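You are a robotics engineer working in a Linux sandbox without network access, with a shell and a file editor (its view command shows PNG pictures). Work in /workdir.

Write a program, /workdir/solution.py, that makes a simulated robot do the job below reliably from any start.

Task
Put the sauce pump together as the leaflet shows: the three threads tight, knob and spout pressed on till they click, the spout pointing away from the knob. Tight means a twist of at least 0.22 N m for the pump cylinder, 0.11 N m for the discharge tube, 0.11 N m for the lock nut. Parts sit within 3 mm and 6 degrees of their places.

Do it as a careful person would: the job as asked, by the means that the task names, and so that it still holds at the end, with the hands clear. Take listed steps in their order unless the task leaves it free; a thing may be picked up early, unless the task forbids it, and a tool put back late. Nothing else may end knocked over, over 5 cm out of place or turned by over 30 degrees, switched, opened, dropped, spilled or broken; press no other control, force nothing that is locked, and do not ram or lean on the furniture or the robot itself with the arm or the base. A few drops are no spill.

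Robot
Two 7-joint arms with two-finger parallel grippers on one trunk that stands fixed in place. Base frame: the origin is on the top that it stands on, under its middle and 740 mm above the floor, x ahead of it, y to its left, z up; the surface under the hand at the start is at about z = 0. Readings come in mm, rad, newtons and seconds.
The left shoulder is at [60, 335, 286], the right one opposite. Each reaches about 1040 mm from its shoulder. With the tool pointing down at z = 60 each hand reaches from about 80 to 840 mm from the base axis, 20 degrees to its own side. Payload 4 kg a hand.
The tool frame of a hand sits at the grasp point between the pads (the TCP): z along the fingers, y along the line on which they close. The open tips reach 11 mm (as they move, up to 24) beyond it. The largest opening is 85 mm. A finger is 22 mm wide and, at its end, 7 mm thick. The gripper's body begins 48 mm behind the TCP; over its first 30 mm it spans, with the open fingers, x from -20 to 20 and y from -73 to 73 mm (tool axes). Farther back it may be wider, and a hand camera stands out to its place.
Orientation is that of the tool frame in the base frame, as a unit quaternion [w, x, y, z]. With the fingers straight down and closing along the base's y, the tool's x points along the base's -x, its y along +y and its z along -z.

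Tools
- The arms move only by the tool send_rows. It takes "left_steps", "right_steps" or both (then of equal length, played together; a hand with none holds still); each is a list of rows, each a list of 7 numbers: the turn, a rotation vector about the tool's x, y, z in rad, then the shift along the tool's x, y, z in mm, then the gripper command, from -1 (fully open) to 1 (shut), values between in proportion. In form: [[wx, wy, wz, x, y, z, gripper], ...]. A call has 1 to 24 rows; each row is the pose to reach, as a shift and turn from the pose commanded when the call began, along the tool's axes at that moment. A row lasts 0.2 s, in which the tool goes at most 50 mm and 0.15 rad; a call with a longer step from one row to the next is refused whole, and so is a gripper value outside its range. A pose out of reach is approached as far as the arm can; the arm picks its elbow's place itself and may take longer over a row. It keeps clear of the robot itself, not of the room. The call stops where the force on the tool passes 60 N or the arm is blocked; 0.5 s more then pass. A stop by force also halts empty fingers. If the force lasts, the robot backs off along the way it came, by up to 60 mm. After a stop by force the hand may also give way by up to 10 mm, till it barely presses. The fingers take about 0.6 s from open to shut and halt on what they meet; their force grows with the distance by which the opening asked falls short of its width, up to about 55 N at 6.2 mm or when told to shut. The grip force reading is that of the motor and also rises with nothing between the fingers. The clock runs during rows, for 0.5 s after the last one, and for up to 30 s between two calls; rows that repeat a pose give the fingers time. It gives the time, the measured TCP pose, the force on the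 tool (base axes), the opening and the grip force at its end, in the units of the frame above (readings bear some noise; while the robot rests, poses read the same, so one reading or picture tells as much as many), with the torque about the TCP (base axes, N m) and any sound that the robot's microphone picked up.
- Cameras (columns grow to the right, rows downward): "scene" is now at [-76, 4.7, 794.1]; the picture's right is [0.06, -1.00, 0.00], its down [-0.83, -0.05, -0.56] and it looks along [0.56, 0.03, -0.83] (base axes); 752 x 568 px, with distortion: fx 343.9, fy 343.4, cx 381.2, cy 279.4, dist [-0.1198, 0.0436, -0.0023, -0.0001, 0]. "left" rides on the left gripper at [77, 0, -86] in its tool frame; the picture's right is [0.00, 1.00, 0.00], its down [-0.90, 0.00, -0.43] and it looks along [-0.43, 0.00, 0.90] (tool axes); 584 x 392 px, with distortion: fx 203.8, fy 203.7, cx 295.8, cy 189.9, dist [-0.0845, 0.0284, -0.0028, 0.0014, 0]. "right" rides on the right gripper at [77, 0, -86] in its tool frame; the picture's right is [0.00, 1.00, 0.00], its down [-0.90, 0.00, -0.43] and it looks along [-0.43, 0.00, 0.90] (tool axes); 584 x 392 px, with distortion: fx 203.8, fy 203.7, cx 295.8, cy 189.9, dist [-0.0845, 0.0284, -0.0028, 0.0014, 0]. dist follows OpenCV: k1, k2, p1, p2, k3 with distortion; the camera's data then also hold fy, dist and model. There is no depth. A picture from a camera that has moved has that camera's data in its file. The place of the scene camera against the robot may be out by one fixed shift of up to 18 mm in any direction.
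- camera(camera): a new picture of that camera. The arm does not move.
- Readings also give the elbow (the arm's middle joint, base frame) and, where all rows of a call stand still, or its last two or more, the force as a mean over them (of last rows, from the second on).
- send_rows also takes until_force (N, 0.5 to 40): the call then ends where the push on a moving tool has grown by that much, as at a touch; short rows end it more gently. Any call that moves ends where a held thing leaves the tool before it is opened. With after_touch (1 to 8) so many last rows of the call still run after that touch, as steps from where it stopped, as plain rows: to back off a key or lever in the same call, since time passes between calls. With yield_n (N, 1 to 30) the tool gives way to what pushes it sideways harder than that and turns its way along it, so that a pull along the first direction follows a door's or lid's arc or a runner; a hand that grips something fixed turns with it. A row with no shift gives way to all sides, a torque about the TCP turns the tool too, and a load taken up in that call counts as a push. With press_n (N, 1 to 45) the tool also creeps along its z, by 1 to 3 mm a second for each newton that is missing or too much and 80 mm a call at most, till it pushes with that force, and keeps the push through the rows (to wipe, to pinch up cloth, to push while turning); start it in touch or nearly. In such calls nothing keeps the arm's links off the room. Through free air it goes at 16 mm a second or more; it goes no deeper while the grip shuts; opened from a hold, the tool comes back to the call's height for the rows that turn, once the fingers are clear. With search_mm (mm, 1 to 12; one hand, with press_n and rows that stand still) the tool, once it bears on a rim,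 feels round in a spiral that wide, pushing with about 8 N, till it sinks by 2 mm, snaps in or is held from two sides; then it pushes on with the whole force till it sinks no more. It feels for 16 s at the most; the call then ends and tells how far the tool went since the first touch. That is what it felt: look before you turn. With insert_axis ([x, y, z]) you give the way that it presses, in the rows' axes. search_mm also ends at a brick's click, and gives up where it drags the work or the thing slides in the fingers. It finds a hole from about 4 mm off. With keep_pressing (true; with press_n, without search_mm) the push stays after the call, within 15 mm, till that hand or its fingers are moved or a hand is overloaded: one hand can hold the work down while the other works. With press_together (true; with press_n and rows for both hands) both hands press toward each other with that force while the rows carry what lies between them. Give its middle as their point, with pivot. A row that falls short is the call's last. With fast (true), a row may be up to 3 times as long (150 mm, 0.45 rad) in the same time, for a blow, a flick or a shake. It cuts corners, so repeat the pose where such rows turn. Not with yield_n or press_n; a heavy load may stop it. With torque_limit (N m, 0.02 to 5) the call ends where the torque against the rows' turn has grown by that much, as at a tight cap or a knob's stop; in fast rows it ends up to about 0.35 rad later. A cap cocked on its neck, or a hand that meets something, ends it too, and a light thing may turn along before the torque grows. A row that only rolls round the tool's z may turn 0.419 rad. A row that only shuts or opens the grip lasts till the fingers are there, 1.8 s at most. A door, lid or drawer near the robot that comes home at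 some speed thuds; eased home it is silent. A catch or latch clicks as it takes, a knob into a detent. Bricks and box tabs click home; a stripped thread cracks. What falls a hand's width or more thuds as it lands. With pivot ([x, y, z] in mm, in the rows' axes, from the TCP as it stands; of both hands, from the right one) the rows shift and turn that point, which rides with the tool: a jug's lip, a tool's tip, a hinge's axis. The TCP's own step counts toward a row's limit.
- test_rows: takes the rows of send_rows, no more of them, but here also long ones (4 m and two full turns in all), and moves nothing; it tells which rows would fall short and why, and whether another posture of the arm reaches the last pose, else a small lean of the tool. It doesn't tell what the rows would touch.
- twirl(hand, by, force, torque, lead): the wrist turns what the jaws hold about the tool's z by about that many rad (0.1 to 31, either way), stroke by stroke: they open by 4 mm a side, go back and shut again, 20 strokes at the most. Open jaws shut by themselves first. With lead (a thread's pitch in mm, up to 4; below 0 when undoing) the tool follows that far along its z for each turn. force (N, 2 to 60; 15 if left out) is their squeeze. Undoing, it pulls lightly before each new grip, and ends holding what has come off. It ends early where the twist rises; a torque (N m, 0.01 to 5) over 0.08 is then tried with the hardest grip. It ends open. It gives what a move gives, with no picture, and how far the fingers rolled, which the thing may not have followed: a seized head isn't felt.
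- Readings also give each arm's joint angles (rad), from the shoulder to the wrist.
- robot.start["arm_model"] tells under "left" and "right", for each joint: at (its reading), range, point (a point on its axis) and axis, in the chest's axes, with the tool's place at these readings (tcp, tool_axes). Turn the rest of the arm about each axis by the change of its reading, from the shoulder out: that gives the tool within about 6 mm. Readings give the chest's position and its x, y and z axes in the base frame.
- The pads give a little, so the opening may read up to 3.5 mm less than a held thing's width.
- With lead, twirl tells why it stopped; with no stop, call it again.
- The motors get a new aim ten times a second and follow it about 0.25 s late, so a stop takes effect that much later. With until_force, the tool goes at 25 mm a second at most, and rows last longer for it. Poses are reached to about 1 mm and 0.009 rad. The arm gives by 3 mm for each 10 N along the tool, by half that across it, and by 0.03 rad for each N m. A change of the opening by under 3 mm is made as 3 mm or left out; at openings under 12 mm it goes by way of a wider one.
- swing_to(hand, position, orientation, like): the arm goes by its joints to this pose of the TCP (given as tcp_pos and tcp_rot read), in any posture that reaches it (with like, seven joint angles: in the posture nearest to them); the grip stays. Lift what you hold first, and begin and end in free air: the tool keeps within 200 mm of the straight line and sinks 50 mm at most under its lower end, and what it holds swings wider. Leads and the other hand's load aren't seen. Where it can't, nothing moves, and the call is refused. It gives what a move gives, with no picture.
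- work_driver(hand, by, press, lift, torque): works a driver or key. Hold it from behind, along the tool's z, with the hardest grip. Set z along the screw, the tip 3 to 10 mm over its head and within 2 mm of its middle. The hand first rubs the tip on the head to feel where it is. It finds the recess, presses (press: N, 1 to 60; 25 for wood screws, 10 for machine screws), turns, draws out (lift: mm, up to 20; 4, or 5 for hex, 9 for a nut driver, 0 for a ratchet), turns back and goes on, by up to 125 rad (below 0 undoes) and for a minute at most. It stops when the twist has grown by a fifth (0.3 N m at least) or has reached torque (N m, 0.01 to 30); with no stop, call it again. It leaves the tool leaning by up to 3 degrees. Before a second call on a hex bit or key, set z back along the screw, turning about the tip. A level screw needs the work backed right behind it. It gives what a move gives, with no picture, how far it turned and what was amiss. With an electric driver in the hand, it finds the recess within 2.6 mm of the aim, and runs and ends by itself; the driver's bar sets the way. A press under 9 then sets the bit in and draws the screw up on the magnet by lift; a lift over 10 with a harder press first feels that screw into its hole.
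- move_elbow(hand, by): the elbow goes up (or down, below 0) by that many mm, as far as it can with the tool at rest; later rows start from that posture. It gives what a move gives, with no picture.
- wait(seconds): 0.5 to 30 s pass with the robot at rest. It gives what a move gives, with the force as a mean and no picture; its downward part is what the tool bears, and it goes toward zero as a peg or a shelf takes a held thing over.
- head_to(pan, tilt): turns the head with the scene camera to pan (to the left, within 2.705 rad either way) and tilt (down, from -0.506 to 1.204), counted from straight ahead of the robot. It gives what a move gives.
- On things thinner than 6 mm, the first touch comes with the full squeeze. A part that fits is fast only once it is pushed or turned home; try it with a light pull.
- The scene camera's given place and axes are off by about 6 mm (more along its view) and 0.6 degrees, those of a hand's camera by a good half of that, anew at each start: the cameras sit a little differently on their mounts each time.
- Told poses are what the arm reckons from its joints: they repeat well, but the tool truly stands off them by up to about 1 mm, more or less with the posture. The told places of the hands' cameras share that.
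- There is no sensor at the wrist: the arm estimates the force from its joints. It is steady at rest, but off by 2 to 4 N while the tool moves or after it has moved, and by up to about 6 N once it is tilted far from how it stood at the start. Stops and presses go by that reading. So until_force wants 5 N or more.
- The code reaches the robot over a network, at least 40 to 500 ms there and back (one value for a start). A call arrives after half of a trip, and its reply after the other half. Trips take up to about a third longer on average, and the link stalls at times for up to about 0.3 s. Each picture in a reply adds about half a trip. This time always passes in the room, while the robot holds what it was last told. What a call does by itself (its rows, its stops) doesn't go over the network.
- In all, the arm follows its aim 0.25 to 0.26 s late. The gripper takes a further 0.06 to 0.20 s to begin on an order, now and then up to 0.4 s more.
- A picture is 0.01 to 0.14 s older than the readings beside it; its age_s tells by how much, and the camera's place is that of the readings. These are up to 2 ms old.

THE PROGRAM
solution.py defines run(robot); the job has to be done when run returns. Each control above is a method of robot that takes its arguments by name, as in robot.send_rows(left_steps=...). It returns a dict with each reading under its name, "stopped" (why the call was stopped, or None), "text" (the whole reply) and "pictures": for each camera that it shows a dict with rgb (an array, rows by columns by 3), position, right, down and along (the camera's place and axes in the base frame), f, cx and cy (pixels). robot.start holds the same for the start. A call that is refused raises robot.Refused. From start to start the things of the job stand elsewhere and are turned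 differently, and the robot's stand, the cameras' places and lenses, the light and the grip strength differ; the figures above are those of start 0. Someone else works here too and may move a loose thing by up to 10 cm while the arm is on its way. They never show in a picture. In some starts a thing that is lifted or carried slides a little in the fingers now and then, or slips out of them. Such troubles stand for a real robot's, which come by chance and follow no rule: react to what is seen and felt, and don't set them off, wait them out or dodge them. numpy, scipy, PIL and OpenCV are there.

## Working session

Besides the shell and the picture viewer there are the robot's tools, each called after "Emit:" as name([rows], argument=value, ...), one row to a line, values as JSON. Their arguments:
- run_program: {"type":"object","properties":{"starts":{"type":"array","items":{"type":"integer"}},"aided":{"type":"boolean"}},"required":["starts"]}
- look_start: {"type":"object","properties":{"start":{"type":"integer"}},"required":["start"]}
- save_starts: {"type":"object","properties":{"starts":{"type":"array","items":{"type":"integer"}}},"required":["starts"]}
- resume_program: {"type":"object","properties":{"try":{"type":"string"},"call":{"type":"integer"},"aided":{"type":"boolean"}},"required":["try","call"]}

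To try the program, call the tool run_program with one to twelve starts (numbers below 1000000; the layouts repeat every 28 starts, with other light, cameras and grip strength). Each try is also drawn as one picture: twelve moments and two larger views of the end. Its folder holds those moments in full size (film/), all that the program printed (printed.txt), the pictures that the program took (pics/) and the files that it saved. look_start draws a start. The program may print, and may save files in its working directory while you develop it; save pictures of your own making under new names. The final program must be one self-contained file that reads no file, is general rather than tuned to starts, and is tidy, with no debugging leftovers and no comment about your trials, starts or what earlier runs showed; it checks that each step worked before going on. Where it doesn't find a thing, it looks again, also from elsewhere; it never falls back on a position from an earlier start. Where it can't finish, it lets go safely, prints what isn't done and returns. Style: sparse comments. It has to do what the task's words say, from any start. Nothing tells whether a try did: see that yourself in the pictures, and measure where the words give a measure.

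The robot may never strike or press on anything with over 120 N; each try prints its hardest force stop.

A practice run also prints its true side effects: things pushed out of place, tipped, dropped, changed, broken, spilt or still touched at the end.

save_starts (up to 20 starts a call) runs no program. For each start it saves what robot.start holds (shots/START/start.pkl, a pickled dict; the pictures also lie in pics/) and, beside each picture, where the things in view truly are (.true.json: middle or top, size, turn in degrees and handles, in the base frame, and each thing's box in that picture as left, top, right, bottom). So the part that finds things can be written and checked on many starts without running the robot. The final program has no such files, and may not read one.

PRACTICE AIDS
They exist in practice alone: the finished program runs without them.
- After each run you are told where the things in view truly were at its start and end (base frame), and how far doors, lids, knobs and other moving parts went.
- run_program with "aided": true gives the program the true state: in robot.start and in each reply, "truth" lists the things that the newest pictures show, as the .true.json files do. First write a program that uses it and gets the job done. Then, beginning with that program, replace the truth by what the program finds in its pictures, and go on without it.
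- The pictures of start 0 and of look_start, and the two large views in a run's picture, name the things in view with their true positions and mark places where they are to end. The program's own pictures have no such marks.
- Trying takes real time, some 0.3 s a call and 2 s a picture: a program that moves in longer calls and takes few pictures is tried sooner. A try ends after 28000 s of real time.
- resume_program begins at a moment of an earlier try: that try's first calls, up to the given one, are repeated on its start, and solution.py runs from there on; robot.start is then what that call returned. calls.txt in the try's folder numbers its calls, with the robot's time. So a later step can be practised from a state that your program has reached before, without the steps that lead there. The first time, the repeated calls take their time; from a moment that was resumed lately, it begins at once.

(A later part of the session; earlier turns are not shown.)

```bash
cd /workdir && cat src/e_shapes.py src/f_vision.py
```

```text
class Shape:
    """A rigid thing in its own frame.

    creases: point, tangent, the normals of the two faces, 1 if convex, weight.
    limbs: points on an axis (centre, axis, radius, slope) whose outline depends on the view.
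    """

    def __init__(self, creases=(), limbs=(), solids=()):
        self.creases, self.limbs = np.reshape(creases, (-1, 14)), np.reshape(limbs, (-1, 8))
        self.solids = list(solids)

    def __add__(self, other):
        return Shape(np.vstack([self.creases, other.creases]), np.vstack([self.limbs, other.limbs]),
                     self.solids + other.solids)

    def moved(self, T):
        creases, limbs = self.creases.copy(), self.limbs.copy()
        creases[:, :3], limbs[:, :3] = apply(T, creases[:, :3]), apply(T, limbs[:, :3])
        creases[:, 3:12] = (creases[:, 3:12].reshape(-1, 3) @ T[:3, :3].T).reshape(-1, 9)
        limbs[:, 3:6] = limbs[:, 3:6] @ T[:3, :3].T
        return Shape(creases, limbs, [s.moved(T) for s in self.solids])

    def edges(self, eye):
        """Points, tangents and weights of the edges seen from the eye."""
        c = self.creases
        sight = unit(eye - c[:, :3])
        facing = np.stack([(sight * c[:, 6:9]).sum(1), (sight * c[:, 9:12]).sum(1)])
        seen = np.where(c[:, 12] > 0, facing.max(0) > 0.12, facing.min(0) > 0.2)
        weight = c[:, 13] * np.where(facing.min(0) > 0.1, 0.5, 1.0)
        centre, axis, radius, slope = self.limbs[:, :3], self.limbs[:, 3:6], self.limbs[:, 6], self.limbs[:, 7]
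        ahead = ((eye - centre) * axis).sum(1)
        across = eye - centre - ahead[:, None] * axis
        cosine = (radius + slope * ahead) / (np.linalg.norm(across, axis=1) + 1e-9)
        keep = np.abs(cosine) < 0.93
        points, tangents, weights = [c[seen, :3]], [c[seen, 3:6]], [weight[seen]]
        for side in (-1, 1):
            out = unit(across) * cosine[:, None] + side * np.cross(axis, unit(across)) * np.sqrt(
                np.clip(1 - cosine**2, 0, 1))[:, None]
            points.append((centre + out * radius[:, None])[keep])
            tangents.append(unit(axis + out * slope[:, None])[keep])
            weights.append(np.linalg.norm(np.cross(unit(eye - centre), axis), axis=1)[keep])
        points, tangents, weights = np.vstack(points), np.vstack(tangents), np.concatenate(weights)
        free = np.ones(len(points), bool)
        for solid in self.solids:
            free &= ~solid.hides(points, eye, -0.5)
        return points[free], tangents[free], weights[free]


def lathe(*profile, spacing=2.5):
    """A turned part from its outline (radius, height): bottom bore, up the outside, top bore."""
    p = np.array(profile, float)
    ways = unit(np.diff(p, axis=0))
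    creases, limbs, solids = [], [], []
    for k, (r, z) in enumerate(p):
        before, after = ways[max(k - 1, 0)], ways[min(k, len(ways) - 1)]
        plain = before @ after > 0.99
        convex = plain or before[0] * after[1] - before[1] * after[0] > 0
        for a in np.linspace(0, 2 * np.pi, max(16, int(2 * np.pi * r / spacing)), endpoint=False) if r else ():
            out = heading(a)
            creases.append([*(r * out + z * UP), *np.cross(UP, out), *(before[1] * out - before[0] * UP),
                            *(after[1] * out - after[0] * UP), convex, 2.0 if plain else 1.0 if convex else 0.6])
    for (r0, z0), (r1, z1) in zip(p, p[1:]):
        if z1 > z0:
            count = int(np.hypot(z1 - z0, r1 - r0) / spacing)
            for s in (np.arange(count) + 0.5) / max(count, 1):
                limbs.append([0, 0, z0 + s * (z1 - z0), *UP, r0 + s * (r1 - r0), (r1 - r0) / (z1 - z0)])
            cuts = np.linspace((r0, z0), (r1, z1), 2 + int(abs(r1 - r0) / 3))
            solids += [Solid(pose((0, 0, (a[1] + b[1]) / 2)), (min(a[0], b[0]), (b[1] - a[1]) / 2))
                       for a, b in zip(cuts, cuts[1:])]
    return Shape(creases, limbs, solids)


def block(centre, half, spacing=4.0):
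    """A box with its upper and upright edges."""
    half, basis, creases = np.array(half, float), np.eye(3), []
    for k in range(3):
        i, j = (k + 1) % 3, (k + 2) % 3
        for si, sj in ((1, 1), (1, -1), (-1, 1), (-1, -1)):
            n1, n2 = si * basis[i], sj * basis[j]
            count = int(2 * half[k] / spacing)
            for s in (np.arange(count) + 0.5) / max(count, 1) * 2 - 1:
                creases.append([*(centre + half * (n1 + n2 + s * basis[k])), *basis[k], *n1, *n2, 1,
                                0.4 if min(n1[2], n2[2]) < 0 else 1.0])
    return Shape(creases, (), [Solid(pose(centre), half)])


def hole(centre, radius, facing=1):
    ring = lathe((radius + 1, 0), (radius, 0)) if facing > 0 else lathe((radius, 0), (radius + 1, 0))
    return Shape(ring.creases[np.abs(np.hypot(*ring.creases[:, :2].T) - radius) < 0.1]).moved(pose(centre))


def ball(radius):
    k = np.arange(18)
    z = (k + 0.5) / 18
    axes = np.column_stack([np.sqrt(1 - z**2) * np.cos(2.4 * k), np.sqrt(1 - z**2) * np.sin(2.4 * k), z])
    return Shape((), [[0, 0, radius, *a, radius, 0] for a in axes], [Solid(pose(UP * radius), (0.7 * radius,) * 2)])


def pipe(corners, radius, spacing=2.5):
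    corners, limbs, solids = np.array(corners, float), [], []
    for a, b in zip(corners, corners[1:]):
        count = max(1, int(norm(b - a) / spacing))
        limbs += [[*(a + (b - a) * (k + 0.5) / count), *unit(b - a), radius, 0] for k in range(count)]
        solids.append(Solid(pose((a + b) / 2, axes_from(b - a)), (radius, norm(b - a) / 2)))
    end = hole((0, 0, 0), radius).moved(pose(corners[-1], axes_from(corners[-1] - corners[-2])))
    end.creases[:, 9:12], end.creases[:, 13] = unit(end.creases[:, :3] - corners[-1]), 1.0
    return Shape((), limbs, solids) + end
COLOURS = ("red", "blue", "white", "black", "steel", "brass", "wire")


def ramp(x, low, high):
    return np.clip((x - low) / (high - low), 0, 1)


class View:
    """A picture with its camera; a hand's picture also knows where that hand stood."""

    def __init__(self, picture, arm=None):
        self.rgb, self.arm = np.ascontiguousarray(picture["rgb"], np.uint8), arm
        self.told = told_place(picture)
        self.focal = np.array([picture["f"], picture.get("fy", picture["f"])])
        self.centre = np.array([picture["cx"], picture["cy"]])
        self.dist = np.array(picture.get("dist", np.zeros(5)), float)
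        self.error = np.eye(4)
        self.blinds = []
        if arm:
            self.tool = self.told @ inverse(arm.mount)
            self.blinds = [s.moved(self.tool) for s in hand_solids(arm.width)]

    @property
    def place(self):
        return self.error @ self.told @ (self.arm.correction if self.arm else np.eye(4))

    @property
    def eye(self):
        return self.place[:3, 3]

    def in_hand(self):
        """The same view in the frame of its tool."""
        view, back = copy.copy(self), inverse(self.tool)
        view.told, view.error, view.blinds = self.arm.mount, np.eye(4), [s.moved(back) for s in self.blinds]
        return view

    def project(self, points):
        T = self.place
        p = (points - T[:3, 3]) @ T[:3, :3]
        depth = np.maximum(p[..., 2], 1e-3)
        x, y = np.clip(p[..., 0] / depth, -4, 4), np.clip(p[..., 1] / depth, -4, 4)
        k1, k2, p1, p2, k3 = self.dist
        r = x * x + y * y
        s = 1 + r * (k1 + r * (k2 + r * k3))
        return np.stack([x * s + 2 * p1 * x * y + p2 * (r + 2 * x * x),
                         y * s + p1 * (r + 2 * y * y) + 2 * p2 * x * y], -1) * self.focal + self.centre

    def sees(self, points, solids=(), border=4):
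        uv, eye = self.project(points), self.eye
        seen = (uv > border).all(axis=1) & (uv < np.array(self.rgb.shape[1::-1]) - 1 - border).all(axis=1)
        if seen.any():
            middle = points[seen].mean(axis=0)
            spread = np.linalg.norm(points[seen] - middle, axis=1).max() + 2
            for grow, group in ((0.8, self.blinds), (-0.3, solids)):
                for solid in group:
                    share = np.clip((solid.T[:3, 3] - middle) @ (eye - middle) / norm(eye - middle) ** 2, 0, 1)
                    if norm(middle + share * (eye - middle) - solid.T[:3, 3]) < spread + norm(solid.half):
                        seen &= ~solid.hides(points, eye, grow)
        return seen

    @cached_property
    def tones(self):
        """Logarithmic colours, with the colour differences stressed."""
        rgb = cv2.GaussianBlur(self.rgb.astype(np.float32), (0, 0), 0.5)
        level = np.percentile(self.rgb[::4, ::4, 1], 70)
        mix = np.array([[0.33, 0.34, 0.33], [0.7, -0.7, 0], [0.3, 0.3, -0.6]], np.float32)
        return np.log(rgb + np.float32(0.5 * level + 5)) @ mix.T

    @cached_property
    def grain(self):
        """How finely patterned the picture is round each pixel."""
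        grey = self.tones[..., 0]
        fine = np.abs(grey - cv2.medianBlur(grey, 5))
        return (cv2.GaussianBlur(np.minimum(fine, 0.08), (0, 0), 2.0) * 10)[..., None]

    @cached_property
    def colours(self):
        """How well each pixel suits each of the COLOURS, 0 to 255."""
        r, g, b = np.moveaxis(self.rgb.astype(np.float32) + 6, 2, 0)
        small = cv2.resize(self.rgb, None, fx=0.25, fy=0.25, interpolation=cv2.INTER_AREA)
        around = cv2.resize(cv2.medianBlur(small, 25), r.shape[::-1]).astype(np.float32) + 6
        level = np.maximum(around.max(axis=2), 0.8 * np.percentile(small.max(axis=2), 70))
        top = np.maximum(np.maximum(r, g), b)
        pale = ramp(np.minimum(np.minimum(r, g), b) / top, 0.45, 0.65)
        return np.dstack([np.uint8(255 * suits) for suits in (
            ramp(r / g, 1.7, 2.2) * ramp(b / g, 0.5, 0.75),
            ramp(b / r, 1.35, 1.8),
            pale * ramp(b / around[..., 2], 1.02, 1.25) * ramp(top / level, 0.7, 0.95),
            ramp(top / level, 0.85, 0.55) * ramp(b / top, 0.35, 0.6) * ramp(r / top, 0.45, 0.6),
            pale,
            np.maximum(ramp(b / r, 0.72, 0.55) * ramp(g / r, 0.45, 0.6), 0.8 * ramp(top, 225, 250)),
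            ramp(self.grain[..., 0], 0.1, 0.3) * ramp(cv2.blur(b, (5, 5)) / cv2.blur(top, (5, 5)), 0.3, 0.5))])


def sample(image, uv):
    flat = uv.reshape(-1, uv.shape[-2], 2).astype(np.float32)
    values = cv2.remap(image, flat, None, cv2.INTER_LINEAR, borderMode=cv2.BORDER_REPLICATE)
    return values.reshape(uv.shape[:-1] + image.shape[2:])


class Evidence:
    """The picture edges near a shape's outline in one view."""

    def __init__(self, shape, T, view, reach, solids=(), layer="tones"):
        points, tangents, weights = shape.edges(apply(inverse(T), view.eye))
        points, tangents = apply(T, points), tangents @ T[:3, :3].T
        seen = view.sees(points, solids) if len(points) else np.zeros(0, bool)
        self.points, tangents, self.weights = points[seen], tangents[seen], weights[seen]
        self.share = seen.mean() if len(points) else 0.0
        if not seen.any():
            return
        uv = self.uv = view.project(self.points)
        slopes = (view.project(self.points[:, None] + 0.1 * np.eye(3)) - uv[:, None]) / 0.1
        along = unit((tangents[:, :, None] * slopes).sum(1))
        across = along[:, ::-1] * (1, -1)
        self.pull = (slopes * across[:, None]).sum(2)
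        reach = min(24.0, 2.0 + reach * np.median(np.linalg.norm(self.pull, axis=1)))
        ticks = np.arange(-int(reach * 2) - 2, int(reach * 2) + 3) / 2
        grid = uv[:, None, None] + np.array([-1.2, 0, 1.2])[:, None, None] * along[:, None, None]
        tones = sample(getattr(view, layer), grid + ticks[:, None] * across[:, None, None]).mean(axis=1)
        steep = np.linalg.norm(tones[:, 2:] - tones[:, :-2], axis=2)
        left, mid, right = steep[:, :-2], steep[:, 1:-1], steep[:, 2:]
        peaks = np.where((mid > left) & (mid >= right), mid, 0)
        offsets = ticks[2:-2] + 0.25 * (left - right) / np.minimum(left - 2 * mid + right, -1e-6)
        best = np.argsort(-peaks, axis=1)[:, :6]
        peaks, self.offsets = np.take_along_axis(peaks, best, 1), np.take_along_axis(offsets, best, 1)
        self.strengths = peaks**2 / (peaks**2 + 0.035**2) * (0.7 + 0.3 * peaks / (peaks + 0.15))

    def rates(self, pivot):
        """Pixels that each point moves per mm and per rad of a motion about the pivot."""
        return np.hstack([self.pull, np.cross(self.points - pivot, self.pull)])


def motion(step, pivot):
    R = rot(step[3:])
    return pose(pivot + step[:3] - R @ pivot, R)


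def agreement(found, moves, width):
    offsets, strengths, _ = found
    return strengths * np.exp(-0.5 * ((offsets - moves[..., None]) / width) ** 2)


def pooled(evidence):
    return [np.concatenate([getattr(e, key) for e in evidence]) for key in ("offsets", "strengths", "weights")]


def snap(found, J, x, pulled, widths):
    """Robust least squares: the x, in units of its prior spread, that lays the outline on the edges."""
    offsets, _, weights = found
    for width in widths:
        match = agreement(found, J @ x, width)
        total = match.sum(axis=1)
        target = (match * offsets).sum(axis=1) / (total + 1e-9)
        w = 0.3 * weights * match.max(axis=1) / (total + 0.25) / max(width, 0.6) ** 2
        information = J.T @ (J * w[:, None]) + np.eye(len(x))
        x = np.linalg.solve(information, J.T @ (w * target) - pulled)
    return x


def scan(found, J, pulled, tries):
    """A random search for the best x, narrowing round the best ones so far."""
    offsets, strengths, weights = found
    keep = np.random.default_rng(0).permutation(len(J))[:260]
    ticks = np.arange(-26, 26.1, 0.5, dtype=np.float32)
    table = agreement((offsets[keep, None], strengths[keep, None], None), ticks, 1.0).max(axis=2)
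    table = (table * weights[keep, None] / weights[keep].sum()).astype(np.float32)
    rng, best = np.random.default_rng(1), np.zeros((1, J.shape[1]))
    for spread in (0.8, 0.35, 0.15):
        x = np.vstack([best, best[rng.integers(len(best), size=tries)] + spread * rng.normal(size=(tries, J.shape[1]))])
        index = np.clip((x @ J[keep].T) * 2 + 52.5, 0, 104).astype(int)
        value = table[np.arange(len(keep)), index].sum(axis=1) - 0.006 * ((x + pulled) ** 2).sum(axis=1)
        best = x[np.argsort(-value)[:8]]
    return best[0]


def freedom(shift, turn=0.0, axes=None):
    """Columns of the motions that a fit may make, each as large as its expected error."""
    axes = np.eye(3) if axes is None else axes
    columns = np.zeros((6, 6))
    columns[:3, :3], columns[3:, 3:] = axes * shift, axes * turn
    return columns[:, np.abs(columns).sum(axis=0) > 0]


def fit(shape, T, views, free, solids=(), pivot=None, layer="tones", tries=500):
    """Moves a shape from T till its outline lies on the edges in the views. Gives the pose and its support, 0 to 1."""
    points = np.vstack([shape.creases[:, :3], shape.limbs[:, :3]])
    pivot = apply(T, (points.min(axis=0) + points.max(axis=0)) / 2 if pivot is None else pivot)
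    size = np.linalg.norm(apply(T, points) - pivot, axis=1).max()
    reach = 1.6 * np.abs(free[:3]).max() + size * np.abs(free[3:]).max()
    total, placed, support = np.zeros(free.shape[1]), T, 0.0
    for stage, widths in enumerate(((1.2, 0.9, 0.7), (1.0, 0.8, 0.6, 0.6), (0.6, 0.5, 0.5))):
        evidence = [Evidence(shape, placed, v, (reach, min(reach, 2.0), 0.5)[stage], solids, layer) for v in views]
        evidence = [e for e in evidence if len(e.points) > 7]
        if not evidence:
            return T, 0.0
        found = pooled(evidence)
        J = np.vstack([e.rates(pivot + (free @ total)[:3]) for e in evidence]) @ free
        x = scan(found, J, total, tries) if stage == 0 and tries else np.zeros(len(total))
        x = snap(found, J, x, total, widths)
        total += x
        placed = motion(free @ total, pivot) @ T
        support = agreement(found, J @ x, 0.7).max(axis=1) @ found[2] / (found[2].sum() + 5)
    return placed, float(support)


def adjust(shape, T, views, doubt, solids=()):
    """Finds the board's pose and the errors of the cameras' mounts. doubt: how far the views may disagree."""
    arms = list({v.arm.name: v.arm for v in views}.values())
    board, mount, wobble = freedom((12, 12, 0.4), (0, 0, 0.02)), freedom(3.0, 0.007), freedom(0.35, 0.0012)
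    starts = [a.correction for a in arms]
    total = np.zeros(4 + 6 * len(arms) + 6 * len(views))
    origin, placed = T[:3, 3], T
    for stage, (reach, widths) in enumerate(((0.3, (12, 6, 3, 2, 1.5)), (1.5, (1, 0.8, 0.6)), (0.5, (0.6, 0.5, 0.5)))):
        evidence, rows = [], []
        for k, view in enumerate(views):
            alone = placed if stage else fit(shape, T, [view], freedom((doubt, doubt, doubt / 3), doubt / 1000), solids)[0]
            e = Evidence(shape, alone, view, reach, solids)
            if len(e.points) > 7:
                e.offsets += (e.pull * (e.points - apply(placed @ inverse(alone), e.points))).sum(axis=1, keepdims=True)
                J, a, b = np.zeros((len(e.points), len(total))), 4 + 6 * arms.index(view.arm), 4 + 6 * (len(arms) + k)
                own = -e.rates(view.eye)
                J[:, :4], J[:, b:b + 6] = e.rates(origin) @ board, own @ wobble
                J[:, a:a + 6] = own @ np.kron(np.eye(2), view.place[:3, :3]) @ mount
                evidence.append(e)
                rows.append(J)
        found, J = pooled(evidence), np.vstack(rows)
        x = snap(found, J, np.zeros(len(total)), total, widths)
        total += x
        placed = motion(board @ total[:4], origin) @ T
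        steps = total[4:].reshape(-1, 6)
        for arm, start, step in zip(arms, starts, steps):
            arm.correction = start @ motion(mount @ step, np.zeros(3))
        for view, step in zip(views, steps[len(arms):]):
            view.error = motion(wobble @ step, view.told[:3, 3])
    return placed, float(agreement(found, J @ x, 0.7).max(axis=1) @ found[2] / found[2].sum())
```

```bash
cd /workdir && cat src/g_parts.py src/h_search.py
```

```text
BOARD_TOP, BODY_TOP = 12.0, 26.0
BOARD_MIDDLE, BOARD_HALF = np.array([0.0, -45.0]), np.array([290.0, 140.0])
BIG_PORT, SMALL_PORT = -24.0, 38.0
PEGS = [(250, -50, 3, 21), (125, -50, 5.2, 21), (210, 30, 5.2, 27), (150, 35, 9.2, 23), (-200, -120, 3, 21),
        (-195, -50, 4.6, 25), (0, -105, 6.5, 15), (-60, -105, 7.5, 15), (-240, 35, 20, 22), (-130, -105, 16, 25),
        (60, -105, 4, 25), (-258.3, -120, 4, 25), (-258.3, -55, 4, 25), (165, -135, 18, 20), (245, -135, 18, 20)]


def ring(bore, radius, height):
    return lathe((bore, 0), (radius, 0), (radius, height), (bore, height))


BOARD = block((*BOARD_MIDDLE, BOARD_TOP / 2), (*BOARD_HALF, BOARD_TOP / 2), 12)
BODY = (block((0, 0, 18.8), (56.1, 27.1, 6.8))
        + lathe((15.3, BODY_TOP), (15.3, 38), (9.5, 38)).moved(pose((BIG_PORT, 0, 0)))
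        + lathe((10.3, BODY_TOP), (10.3, 36), (8, 36)).moved(pose((SMALL_PORT, 0, 0))))
LEAFLET = (block((0, 0, 148.5), (210, 1.5, 148.5), 15).moved(pose((0, -95, 1), rot(-0.47 * EX)))
           + block((0, 0, 1), (210, 96, 1), 15))


def grasp(centre, width, depth, pitch=0.0, side=1, azimuth=0.0):
    """The tool in a part's frame: leaning by pitch from the part's top, the tips `depth` past the centre."""
    z = -np.cos(pitch) * UP - np.sin(pitch) * heading(azimuth)
    y = side * heading(azimuth + np.pi / 2)
    return pose(centre + z * (depth - finger_reach(width)), np.column_stack([np.cross(y, z), y, z]))


class Part:
    """A part of the pump. Its frame stands on the middle of its lower end, as it is mounted.

    grips: height, radius and tip depths of each place that the fingers can take; the first one serves to mount it.
    tilts: the angles of its axis at which it can rest. leans: those of the hand when it is mounted.
    usual: how well it matches a picture of itself. marked: which of its solids bear the colour.
    """

    def __init__(self, name, shape, colour, grips, tilts=(0,), leans=(0,), home=None, squeeze=7.0, layer="tones",
                 usual=0.6, marked=slice(None)):
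        self.name, self.shape, self.colour, self.grips = name, shape, colour, grips
        self.tilts, self.leans, self.home = np.radians(tilts), np.radians(leans), home
        self.squeeze, self.layer, self.usual, self.marked = squeeze, layer, usual, marked
        self.round, self.T, self.mounted = True, None, False
        self.skin = skin(shape.solids)
        self.middle = (self.skin.min(axis=0) + self.skin.max(axis=0)) / 2
        self.size = np.linalg.norm(self.skin - self.middle, axis=1).max()
        self.height = self.skin[:, 2].max()

    @cached_property
    def core(self):
        """Points just under its coloured surface."""
        sizes = [(s.T, s.half + s.margin) for s in self.shape.solids[self.marked]]
        return thinned(skin([Solid(T, np.maximum(half - 3, 0.45 * half)) for T, half in sizes]), 24)

    @property
    def centre(self):
        return apply(self.T, self.middle)

    def solids(self, T=None):
        return [s.moved(self.T if T is None else T) for s in self.shape.solids]

    def grasps(self, mounting):
        """Each way to hold it: the tool's pose in its frame, the width held and a cost."""
        pitches = self.leans if mounting else np.radians(np.arange(0, 181, 15))
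        return [(grasp(z * UP, 2 * radius, depth, pitch, side) @ pose(aside * EX), 2 * radius,
                 0.5 * k + 0.4 * j + 2.0 * pitch * mounting + 0.25 * abs(aside))
                for k, (z, radius, depths) in enumerate(self.grips[:1] if mounting else self.grips)
                for j, depth in enumerate(depths) for pitch in pitches for side in (1, -1)
                for aside in ((0, 6, -6) if self.size < 25 and not (mounting and len(self.tilts) > 1) else (0,))]

    def rests(self):
        return [rot(EY * tilt) for tilt in self.tilts]


class Ball(Part):
    def __init__(self, name, radius, colour):
        super().__init__(name, ball(radius), colour, [(radius, radius, (4.0, 2.0))], leans=(0, 20, 40), squeeze=3.0)
        self.shape.solids = [Solid(pose(UP * radius), (0, 0), radius)]
        self.middle, self.size, self.height = UP * radius, radius, 2 * radius
        self.skin = self.middle + radius * np.vstack([np.eye(3), -np.eye(3)])


class Plate(Part):
    def __init__(self):
        shape = block((0, 0, 2.5), (60, 28, 2.5))
        for u, radius in ((BIG_PORT, 10.3), (SMALL_PORT, 7.1)):
            shape += hole((u, 0, 5), radius)
        super().__init__("bridge plate", shape, "black", [], home=(205, -135, 21))
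        self.round = False

    def grasps(self, mounting):
        return [(grasp(np.array([u, 0, 2.5]), 56, depth, pitch, side), 56.0, 0.1 * abs(u - 20) + 0.2 * (7 - depth) + 2 * abs(pitch))
                for u in (20, 30) for depth in (7, 1.5) for pitch in (0, 0.3, -0.3) for side in (1, -1)]


class Spout(Part):
    def __init__(self):
        shape = lathe((6.4, 0), (10.8, 0), (10.8, 15.3), (10.8, 20.2), (6.3, 24.3)) + pipe(
            [(0, 0, 24.3), (0, 0, 34.5), (2.3, 0, 39.8), (7.5, 0, 42), (45, 0, 42.6), (51.6, 0, 39.7), (62, 0, 24.8)], 5.9)
        super().__init__("spout", shape, "red", [])
        self.round = False

    def grasps(self, mounting):
        ways = [(grasp(z * UP, 21.6, depth, pitch, side, azimuth), 21.6, 1.5 * abs(pitch - 0.8) + 0.1 * (9 - depth))
                for z in (10,) for depth in (9, 6) for pitch in np.radians((30, 40, 50, 60, 70, 80, 90))
                for azimuth in (np.pi / 2, -np.pi / 2) for side in (1, -1)]
        if mounting:
            return ways
        along = pose((26, 0, 42.3), rot(EY * np.pi / 2))
        return ways + [(along @ grasp(np.zeros(3), 11.8, depth, pitch, side, azimuth), 11.8, 0.5)
                       for depth in (6, 3.5) for pitch in np.radians((45, 70, 90, 110, 135))
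                       for azimuth in (np.pi / 2, -np.pi / 2) for side in (1, -1)]

    def rests(self):
        return [rot(EX * np.radians(tilt)) for tilt in (102, -102, 80, -80)]


def thinned(items, count):
    return items[np.random.default_rng(0).permutation(len(items))[:count]]


def skin(solids):
    """Points spread over the outside of the solids."""
    points = []
    for s in solids:
        spans = [np.linspace(-h, h, 2 + int(h / 6)) for h in s.half]
        if len(spans) == 2:
            angles = np.linspace(0, 2 * np.pi, 4 * (2 + int(s.half[0] / 10)), endpoint=False)
            local = [s.half[0] * heading(a) + z * UP for a in angles for z in spans[1]]
        else:
            local = lattice(*spans, 0)[:, :3]
        points.append(apply(s.T, local))
    return np.vstack(points)


def kit():
    """The parts in the leaflet's order."""
    cylinder = lathe((16.5, 0), (19.6, 0), (19.6, 2.4), (20.7, 2.4), (20.7, 15.4), (20.3, 15.4), (20.3, 84.6), (16.5, 84.6))
    tube = lathe((11.3, 0), (14.6, 0), (14.6, 17.5), (7.5, 24), (7.5, 74.5), (11.7, 74.5), (11.7, 90.5), (5.7, 90.5),
                 (5.7, 135), (3.7, 135))
    plunger = lathe((0, 0), (16.1, 0), (16.1, 14.5), (3.9, 14.5), (3.9, 168.5), (0, 168.5))
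    bush = lathe((4.2, 0), (9.2, 0), (9.2, 5.2), (14, 5.2), (14, 15), (4.2, 15))
    knob = lathe((4.5, 0), (10.5, 0), (10.5, 12), (18.8, 24.7), (13.2, 31.2), (0, 31.2))
    collars = [Part(f"{which} collar", ring(4.4, 11.3, 10), "blue", [(5, 11.3, (4, 2))], (0, 90), (0, 15, 30),
                    home=(-258.3, v, 17), squeeze=4.0) for which, v in (("first", -55), ("second", -120))]
    return [
        Ball("white ball", 8.0, "white"),
        Ball("blue ball", 6.5, "blue"),
        Part("seal", ring(16.8, 22.5, 5), "red", [(2.5, 22.5, (3.5, 1))], leans=(0, 15), home=(-130, -105, 20), squeeze=1.5),
        Part("cylinder", cylinder, "steel", [(68, 20.3, (10, 14)), (50, 20.3, (12, 8))], (0, 90, 180)),
        Part("discharge tube", tube, "steel", [(82.5, 11.7, (7.5, 5)), (60, 7.5, (8, 5)), (112, 5.7, (7, 4))], (0, 92.3, 84),
             usual=0.42),
        Part("plunger", plunger, "white", [(150, 3.9, (10,)), (60, 3.9, (7, 4)), (90, 3.9, (6, 3))], (0, 94.5),
             usual=0.4, marked=slice(1)),
        Plate(),
        Part("lock nut", ring(6.9, 13.6, 12), "brass", [(6, 13.6, (4.5, 2.5))], (0, 45, 90)),
        Part("guide bush", bush, "white", [(10.1, 14, (4, 2))], (0, 45, 90, 135, 180), (0, 15, 30), squeeze=4.0),
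        *collars,
        Part("spring", ring(7, 9, 50), "wire", [(36, 9, (7, 4)), (25, 9, (7, 4)), (14, 9, (7, 4))], (0, 90), squeeze=3.0,
             layer="grain", usual=0.38),
        Part("washer", ring(4.6, 11.9, 5), "red", [(2.5, 11.9, (3.5, 1))], leans=(0, 15, 30), home=(60, -105, 21), squeeze=4.0),
        Part("knob", knob, "black", [(24.7, 18.8, (9, 5)), (6, 10.5, (4,))], (0, 70, 180)),
        Spout()]
def open_pixels(view, solids):
    """1 where the picture shows the table or what lies on it, 0 where one of the solids is in the way."""
    rows, columns = view.rgb.shape[:2]
    uv = np.stack(np.meshgrid(np.arange(1, columns, 3.0), np.arange(1, rows, 3.0)), 2)
    rays = cv2.undistortPoints(((uv - view.centre) / view.focal).reshape(-1, 1, 2), np.eye(3), view.dist)[:, 0]
    rays, eye = np.column_stack([rays, np.ones(len(rays))]) @ view.place[:3, :3].T, view.eye
    ground = eye + rays * (eye[2] / np.maximum(-rays[:, 2:], 0.2))
    free = rays[:, 2] < -0.2
    for solid in solids:
        free[free] = ~solid.hides(ground[free], eye, 2.5)
    return cv2.resize(free.reshape(uv.shape[:2]).astype(np.float32), (columns, rows))


def resting(part, axes, place):
    """The part's pose with its middle over the place and its lowest point at the place's height."""
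    lowest = (part.skin @ axes.T)[:, 2].min() if not isinstance(part, Ball) else (axes @ part.middle)[2] - part.size
    return pose(place - (axes @ part.middle) * (1, 1, 0) - lowest * UP, axes)


class Search:
    """Edges and colours of several views, gathered on level planes, in which outlines are tried everywhere."""

    CELL, STEP, LEVELS, BINS, RIM = 2.0, 6.0, 11, 8, 46

    def __init__(self, views, board, known, low, high):
        self.board = board
        self.grid = np.stack(np.meshgrid(*[np.arange(a, b, self.CELL) for a, b in zip(low, high)], [0.0]), -1)[:, :, 0]
        rows, columns = self.grid.shape[:2]
        rims = [bar((*(BOARD_MIDDLE + BOARD_HALF * a), 8), (*(BOARD_MIDDLE + BOARD_HALF * b), 8), 0.5, 4).moved(board)
                for a, b in (((1, 1), (1, -1)), ((1, -1), (-1, -1)), ((-1, -1), (-1, 1)), ((-1, 1), (1, 1)))]
        layers = [(v, open_pixels(v, v.blinds + known), open_pixels(v, rims)) for v in views]
        self.edges = np.zeros((self.LEVELS, self.BINS, rows + 2 * self.RIM, columns + 2 * self.RIM), np.int8)
        self.colours = np.zeros((self.LEVELS, len(COLOURS)) + self.edges.shape[2:], np.int8)
        inner = np.s_[self.RIM:-self.RIM, self.RIM:-self.RIM]
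        for level in range(self.LEVELS):
            points = apply(board, self.grid + UP * level * self.STEP).astype(np.float32)
            total = sum(self.contribution(points, *layer) for layer in layers)
            mean = total[..., 1:3] / (total[..., :1] + 0.02)
            for k in range(self.BINS):
                angle = 2 * np.pi * k / self.BINS
                along = cv2.GaussianBlur(mean[..., 0] * np.cos(angle) + mean[..., 1] * np.sin(angle), (0, 0), 0.6)
                self.edges[level, k][inner] = 100 * np.clip(along, -0.15, 0.6)
            self.colours[level][(slice(None), *inner)] = np.moveaxis(total[..., 4:] / (total[..., 3:4] + 0.02), 2, 0) / 2.55

    def contribution(self, points, view, free, off_rims):
        coarse = points[::4, ::4]
        way = view.eye - coarse
        far = np.linalg.norm(way, axis=2)
        wide = np.stack(np.meshgrid(np.arange(points.shape[1]) / 4, np.arange(points.shape[0]) / 4), 2).astype(np.float32)
        spread = cv2.remap(np.dstack([view.project(coarse), (way[..., 2] / far) ** 4 * (250 / far) ** 2]).astype(np.float32),
                           wide, None, cv2.INTER_LINEAR, borderMode=cv2.BORDER_REPLICATE)
        uv = np.ascontiguousarray(spread[..., :2])
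        weight = cv2.erode(cv2.remap(free, uv, None, cv2.INTER_LINEAR), np.ones((3, 3))) * spread[..., 2]
        tones = sample(view.tones, uv)
        gx, gy = (cv2.Sobel(tones, cv2.CV_32F, *d, scale=0.125) for d in ((1, 0), (0, 1)))
        scale = 1 / ((gx * gx + gy * gy).sum(2) + 0.035**2)
        ones, trust = np.ones_like(weight), sample(off_rims, uv)
        found = [trust, (gy * gy - gx * gx).sum(2) * scale * trust, -2 * (gx * gy).sum(2) * scale * trust]
        return np.dstack(found + [ones, cv2.remap(view.colours, uv, None, cv2.INTER_NEAREST)]) * weight[..., None]

    def mean(self, maps, points, kinds):
        rows, columns = self.grid.shape[:2]
        total = np.zeros((rows, columns), np.int16)
        cells = np.round(points / (self.CELL, self.CELL, self.STEP)).astype(int) + (self.RIM, self.RIM, 0)
        for (x, y, level), kind in zip(cells, kinds):
            total += maps[min(level, self.LEVELS - 1), kind, y:y + rows, x:x + columns]
        return total * np.float32(0.01 / len(points))

    def proposals(self, part, count):
        """The likeliest few poses of the part for each way that it can rest."""
        outside = (np.abs(self.grid[..., :2] - BOARD_MIDDLE) - BOARD_HALF).max(axis=2)
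        surfaces = [(BOARD_TOP, outside < 0.5 * part.size), (0.0, outside > -0.5 * part.size)]
        inner, found = part.core, []
        for rest in part.rests():
            base = resting(part, rest, np.zeros(3))
            shape = part.shape.moved(base)
            points, tangents, _ = shape.edges(UP * 3000)
            if (points[:, 2] < 54).sum() < 12:
                points, tangents = shape.creases[:, :3], shape.creases[:, 3:6]
            keep = thinned(np.flatnonzero(points[:, 2] < 54), 70)
            points, slopes = points[keep], np.arctan2(tangents[keep, 1], tangents[keep, 0])
            inside = apply(base, inner)
            inside = inside[inside[:, 2] < 54]
            turns = 1 if part.round and abs(rest[2, 2]) > 0.99 else int(1.3 * part.size) + 4
            best, poses, which = np.zeros(outside.shape, np.float32), [], np.zeros(outside.shape, np.int16)
            for yaw in np.linspace(0, 2 * np.pi, turns, endpoint=False):
                bins = np.round((slopes + yaw) * self.BINS / np.pi).astype(int) % self.BINS
                for height, allowed in surfaces:
                    T = pose(UP * height, rot(UP * yaw))
                    tint = self.mean(self.colours, apply(T, inside), [COLOURS.index(part.colour)] * len(inside))
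                    outline = self.mean(self.edges, apply(T, points), bins)
                    score = (0.3 * tint**2 if part.colour == "wire" else (outline + 0.03) * (0.1 + tint)) * allowed
                    which[score > best] = len(poses)
                    best = np.maximum(best, score)
                    poses.append(T @ base)
            peaks = np.argwhere((best == cv2.dilate(best, np.ones((7, 7)))) & (best > 0.02))
            peaks = sorted(map(tuple, peaks), key=lambda at: -best[at])[:count]
            found += [(best[at], self.board @ pose(self.grid[at]) @ poses[which[at]]) for at in peaks]
        top = max((score for score, _ in found), default=0)
        return [T for score, T in found if score > 0.3 * top]


def tint(part, T, views, solids):
    """How far the pictures show the part's colour where it would be."""
    points, seen = apply(T, part.core), []
    for view in views:
        uv = view.project(points[view.sees(points, solids)]).round().astype(int)
        seen += list(view.colours[uv[:, 1], uv[:, 0], COLOURS.index(part.colour)])
    return float(np.sum(seen)) / 255 / (len(seen) + 1)


def settle_on(part, T, views, solids, spread):
    """Fits a resting part near T to the views. Gives its pose and its likeness, about 1 for the real thing."""
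    points, chosen = apply(T, part.core), []
    for view in sorted(views, key=lambda v: norm(v.eye - points.mean(axis=0))):
        if len(chosen) < 4 and view.sees(points, solids, 10).mean() > 0.35:
            chosen.append(view)
    views = chosen
    shift = (spread, spread, min(spread, 3.0))
    if isinstance(part, Ball):
        free = freedom(shift)
    elif not part.round:
        free = freedom(shift, spread * 0.035)
    else:
        flat = abs(T[2, 2]) > 0.99 and part.height > 0.8 * part.size
        turn = spread * (0.012 if flat else min(0.06, 2.0 / part.size))
        free = np.hstack([freedom(shift), freedom(0, (turn, turn, 0), T[:3, :3])])
    T, support = fit(part.shape, T, views, free, solids, layer=part.layer)
    return T, support * (0.25 + 0.75 * tint(part, T, views, solids)) / part.usual


def polish(part, found, views, solids, tries):
    """Tries the fit again from turned poses, for a part that leans on something."""
    rng = np.random.default_rng(2)
    for _ in range(tries):
        T = found[0]
        start = motion(np.r_[0, 0, 0, rng.normal(size=3) * min(0.4, 9 / part.size)], apply(T, part.middle)) @ T
        found = max(found, settle_on(part, start, views, solids, 3.5), key=lambda f: f[1])
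    return found


def find_board(view):
    """The board's rough pose, from its colour; it may be the wrong way round."""
    grid = np.stack(np.meshgrid(np.arange(0, 1100, 3.0), np.arange(-600, 600, 3.0), [BOARD_TOP]), -1)[:, :, 0]
    hue, depth, light = np.moveaxis(cv2.cvtColor(sample(view.rgb, view.project(grid)), cv2.COLOR_RGB2HSV), 2, 0)
    mask = cv2.morphologyEx(np.uint8((hue > 15) & (hue < 38) & (depth > 120) & (light > 40)), cv2.MORPH_OPEN, np.ones((3, 3)))
    count, labels, stats, _ = cv2.connectedComponentsWithStats(mask)
    if count < 2:
        return None
    centre, size, angle = cv2.minAreaRect(grid[labels == 1 + np.argmax(stats[1:, 4])][:, :2].astype(np.float32))
    if np.abs(np.sort(size)[::-1] - 2 * BOARD_HALF).max() > 45:
        return None
    return pose((*centre, 0), rot(UP * np.radians((angle + 90 * (size[0] < size[1])) % 180))) @ pose((*-BOARD_MIDDLE, 0))


def find_leaflet(view, board, views):
    """The leaflet's pose behind the board, roughly from the scene's view and then from the others."""
    poses = np.array([board @ pose((u, v, 0), rot(UP * yaw)) for u in range(-200, 201, 12) for v in range(220, 340, 8)
                      for yaw in np.arange(-0.4, 0.41, 0.04)], np.float32)
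    points, tangents, _ = LEAFLET.edges(apply(inverse(board @ pose((0, 270, 0))), view.eye))
    keep = thinned(np.arange(len(points)), 70)
    tones, scores = cv2.GaussianBlur(view.tones[..., 0], (0, 0), 1.5), []
    for batch in np.array_split(poses, 20):
        uv, ahead = (view.project(p @ batch[:, :3, :3].transpose(0, 2, 1) + batch[:, None, :3, 3])
                     for p in (points[keep], points[keep] + tangents[keep]))
        across = 2.5 * unit(ahead - uv)[..., ::-1] * (1, -1)
        scores.append(np.minimum(np.abs(sample(tones, uv + across) - sample(tones, uv - across)), 0.15).mean(axis=1))
    rough = poses[np.argsort(-np.concatenate(scores))[:24:4]].astype(float)
    return max((fit(LEAFLET, T, views, freedom((18, 14, 0), (0, 0, 0.03))) for T in rough), key=lambda f: f[1])
```

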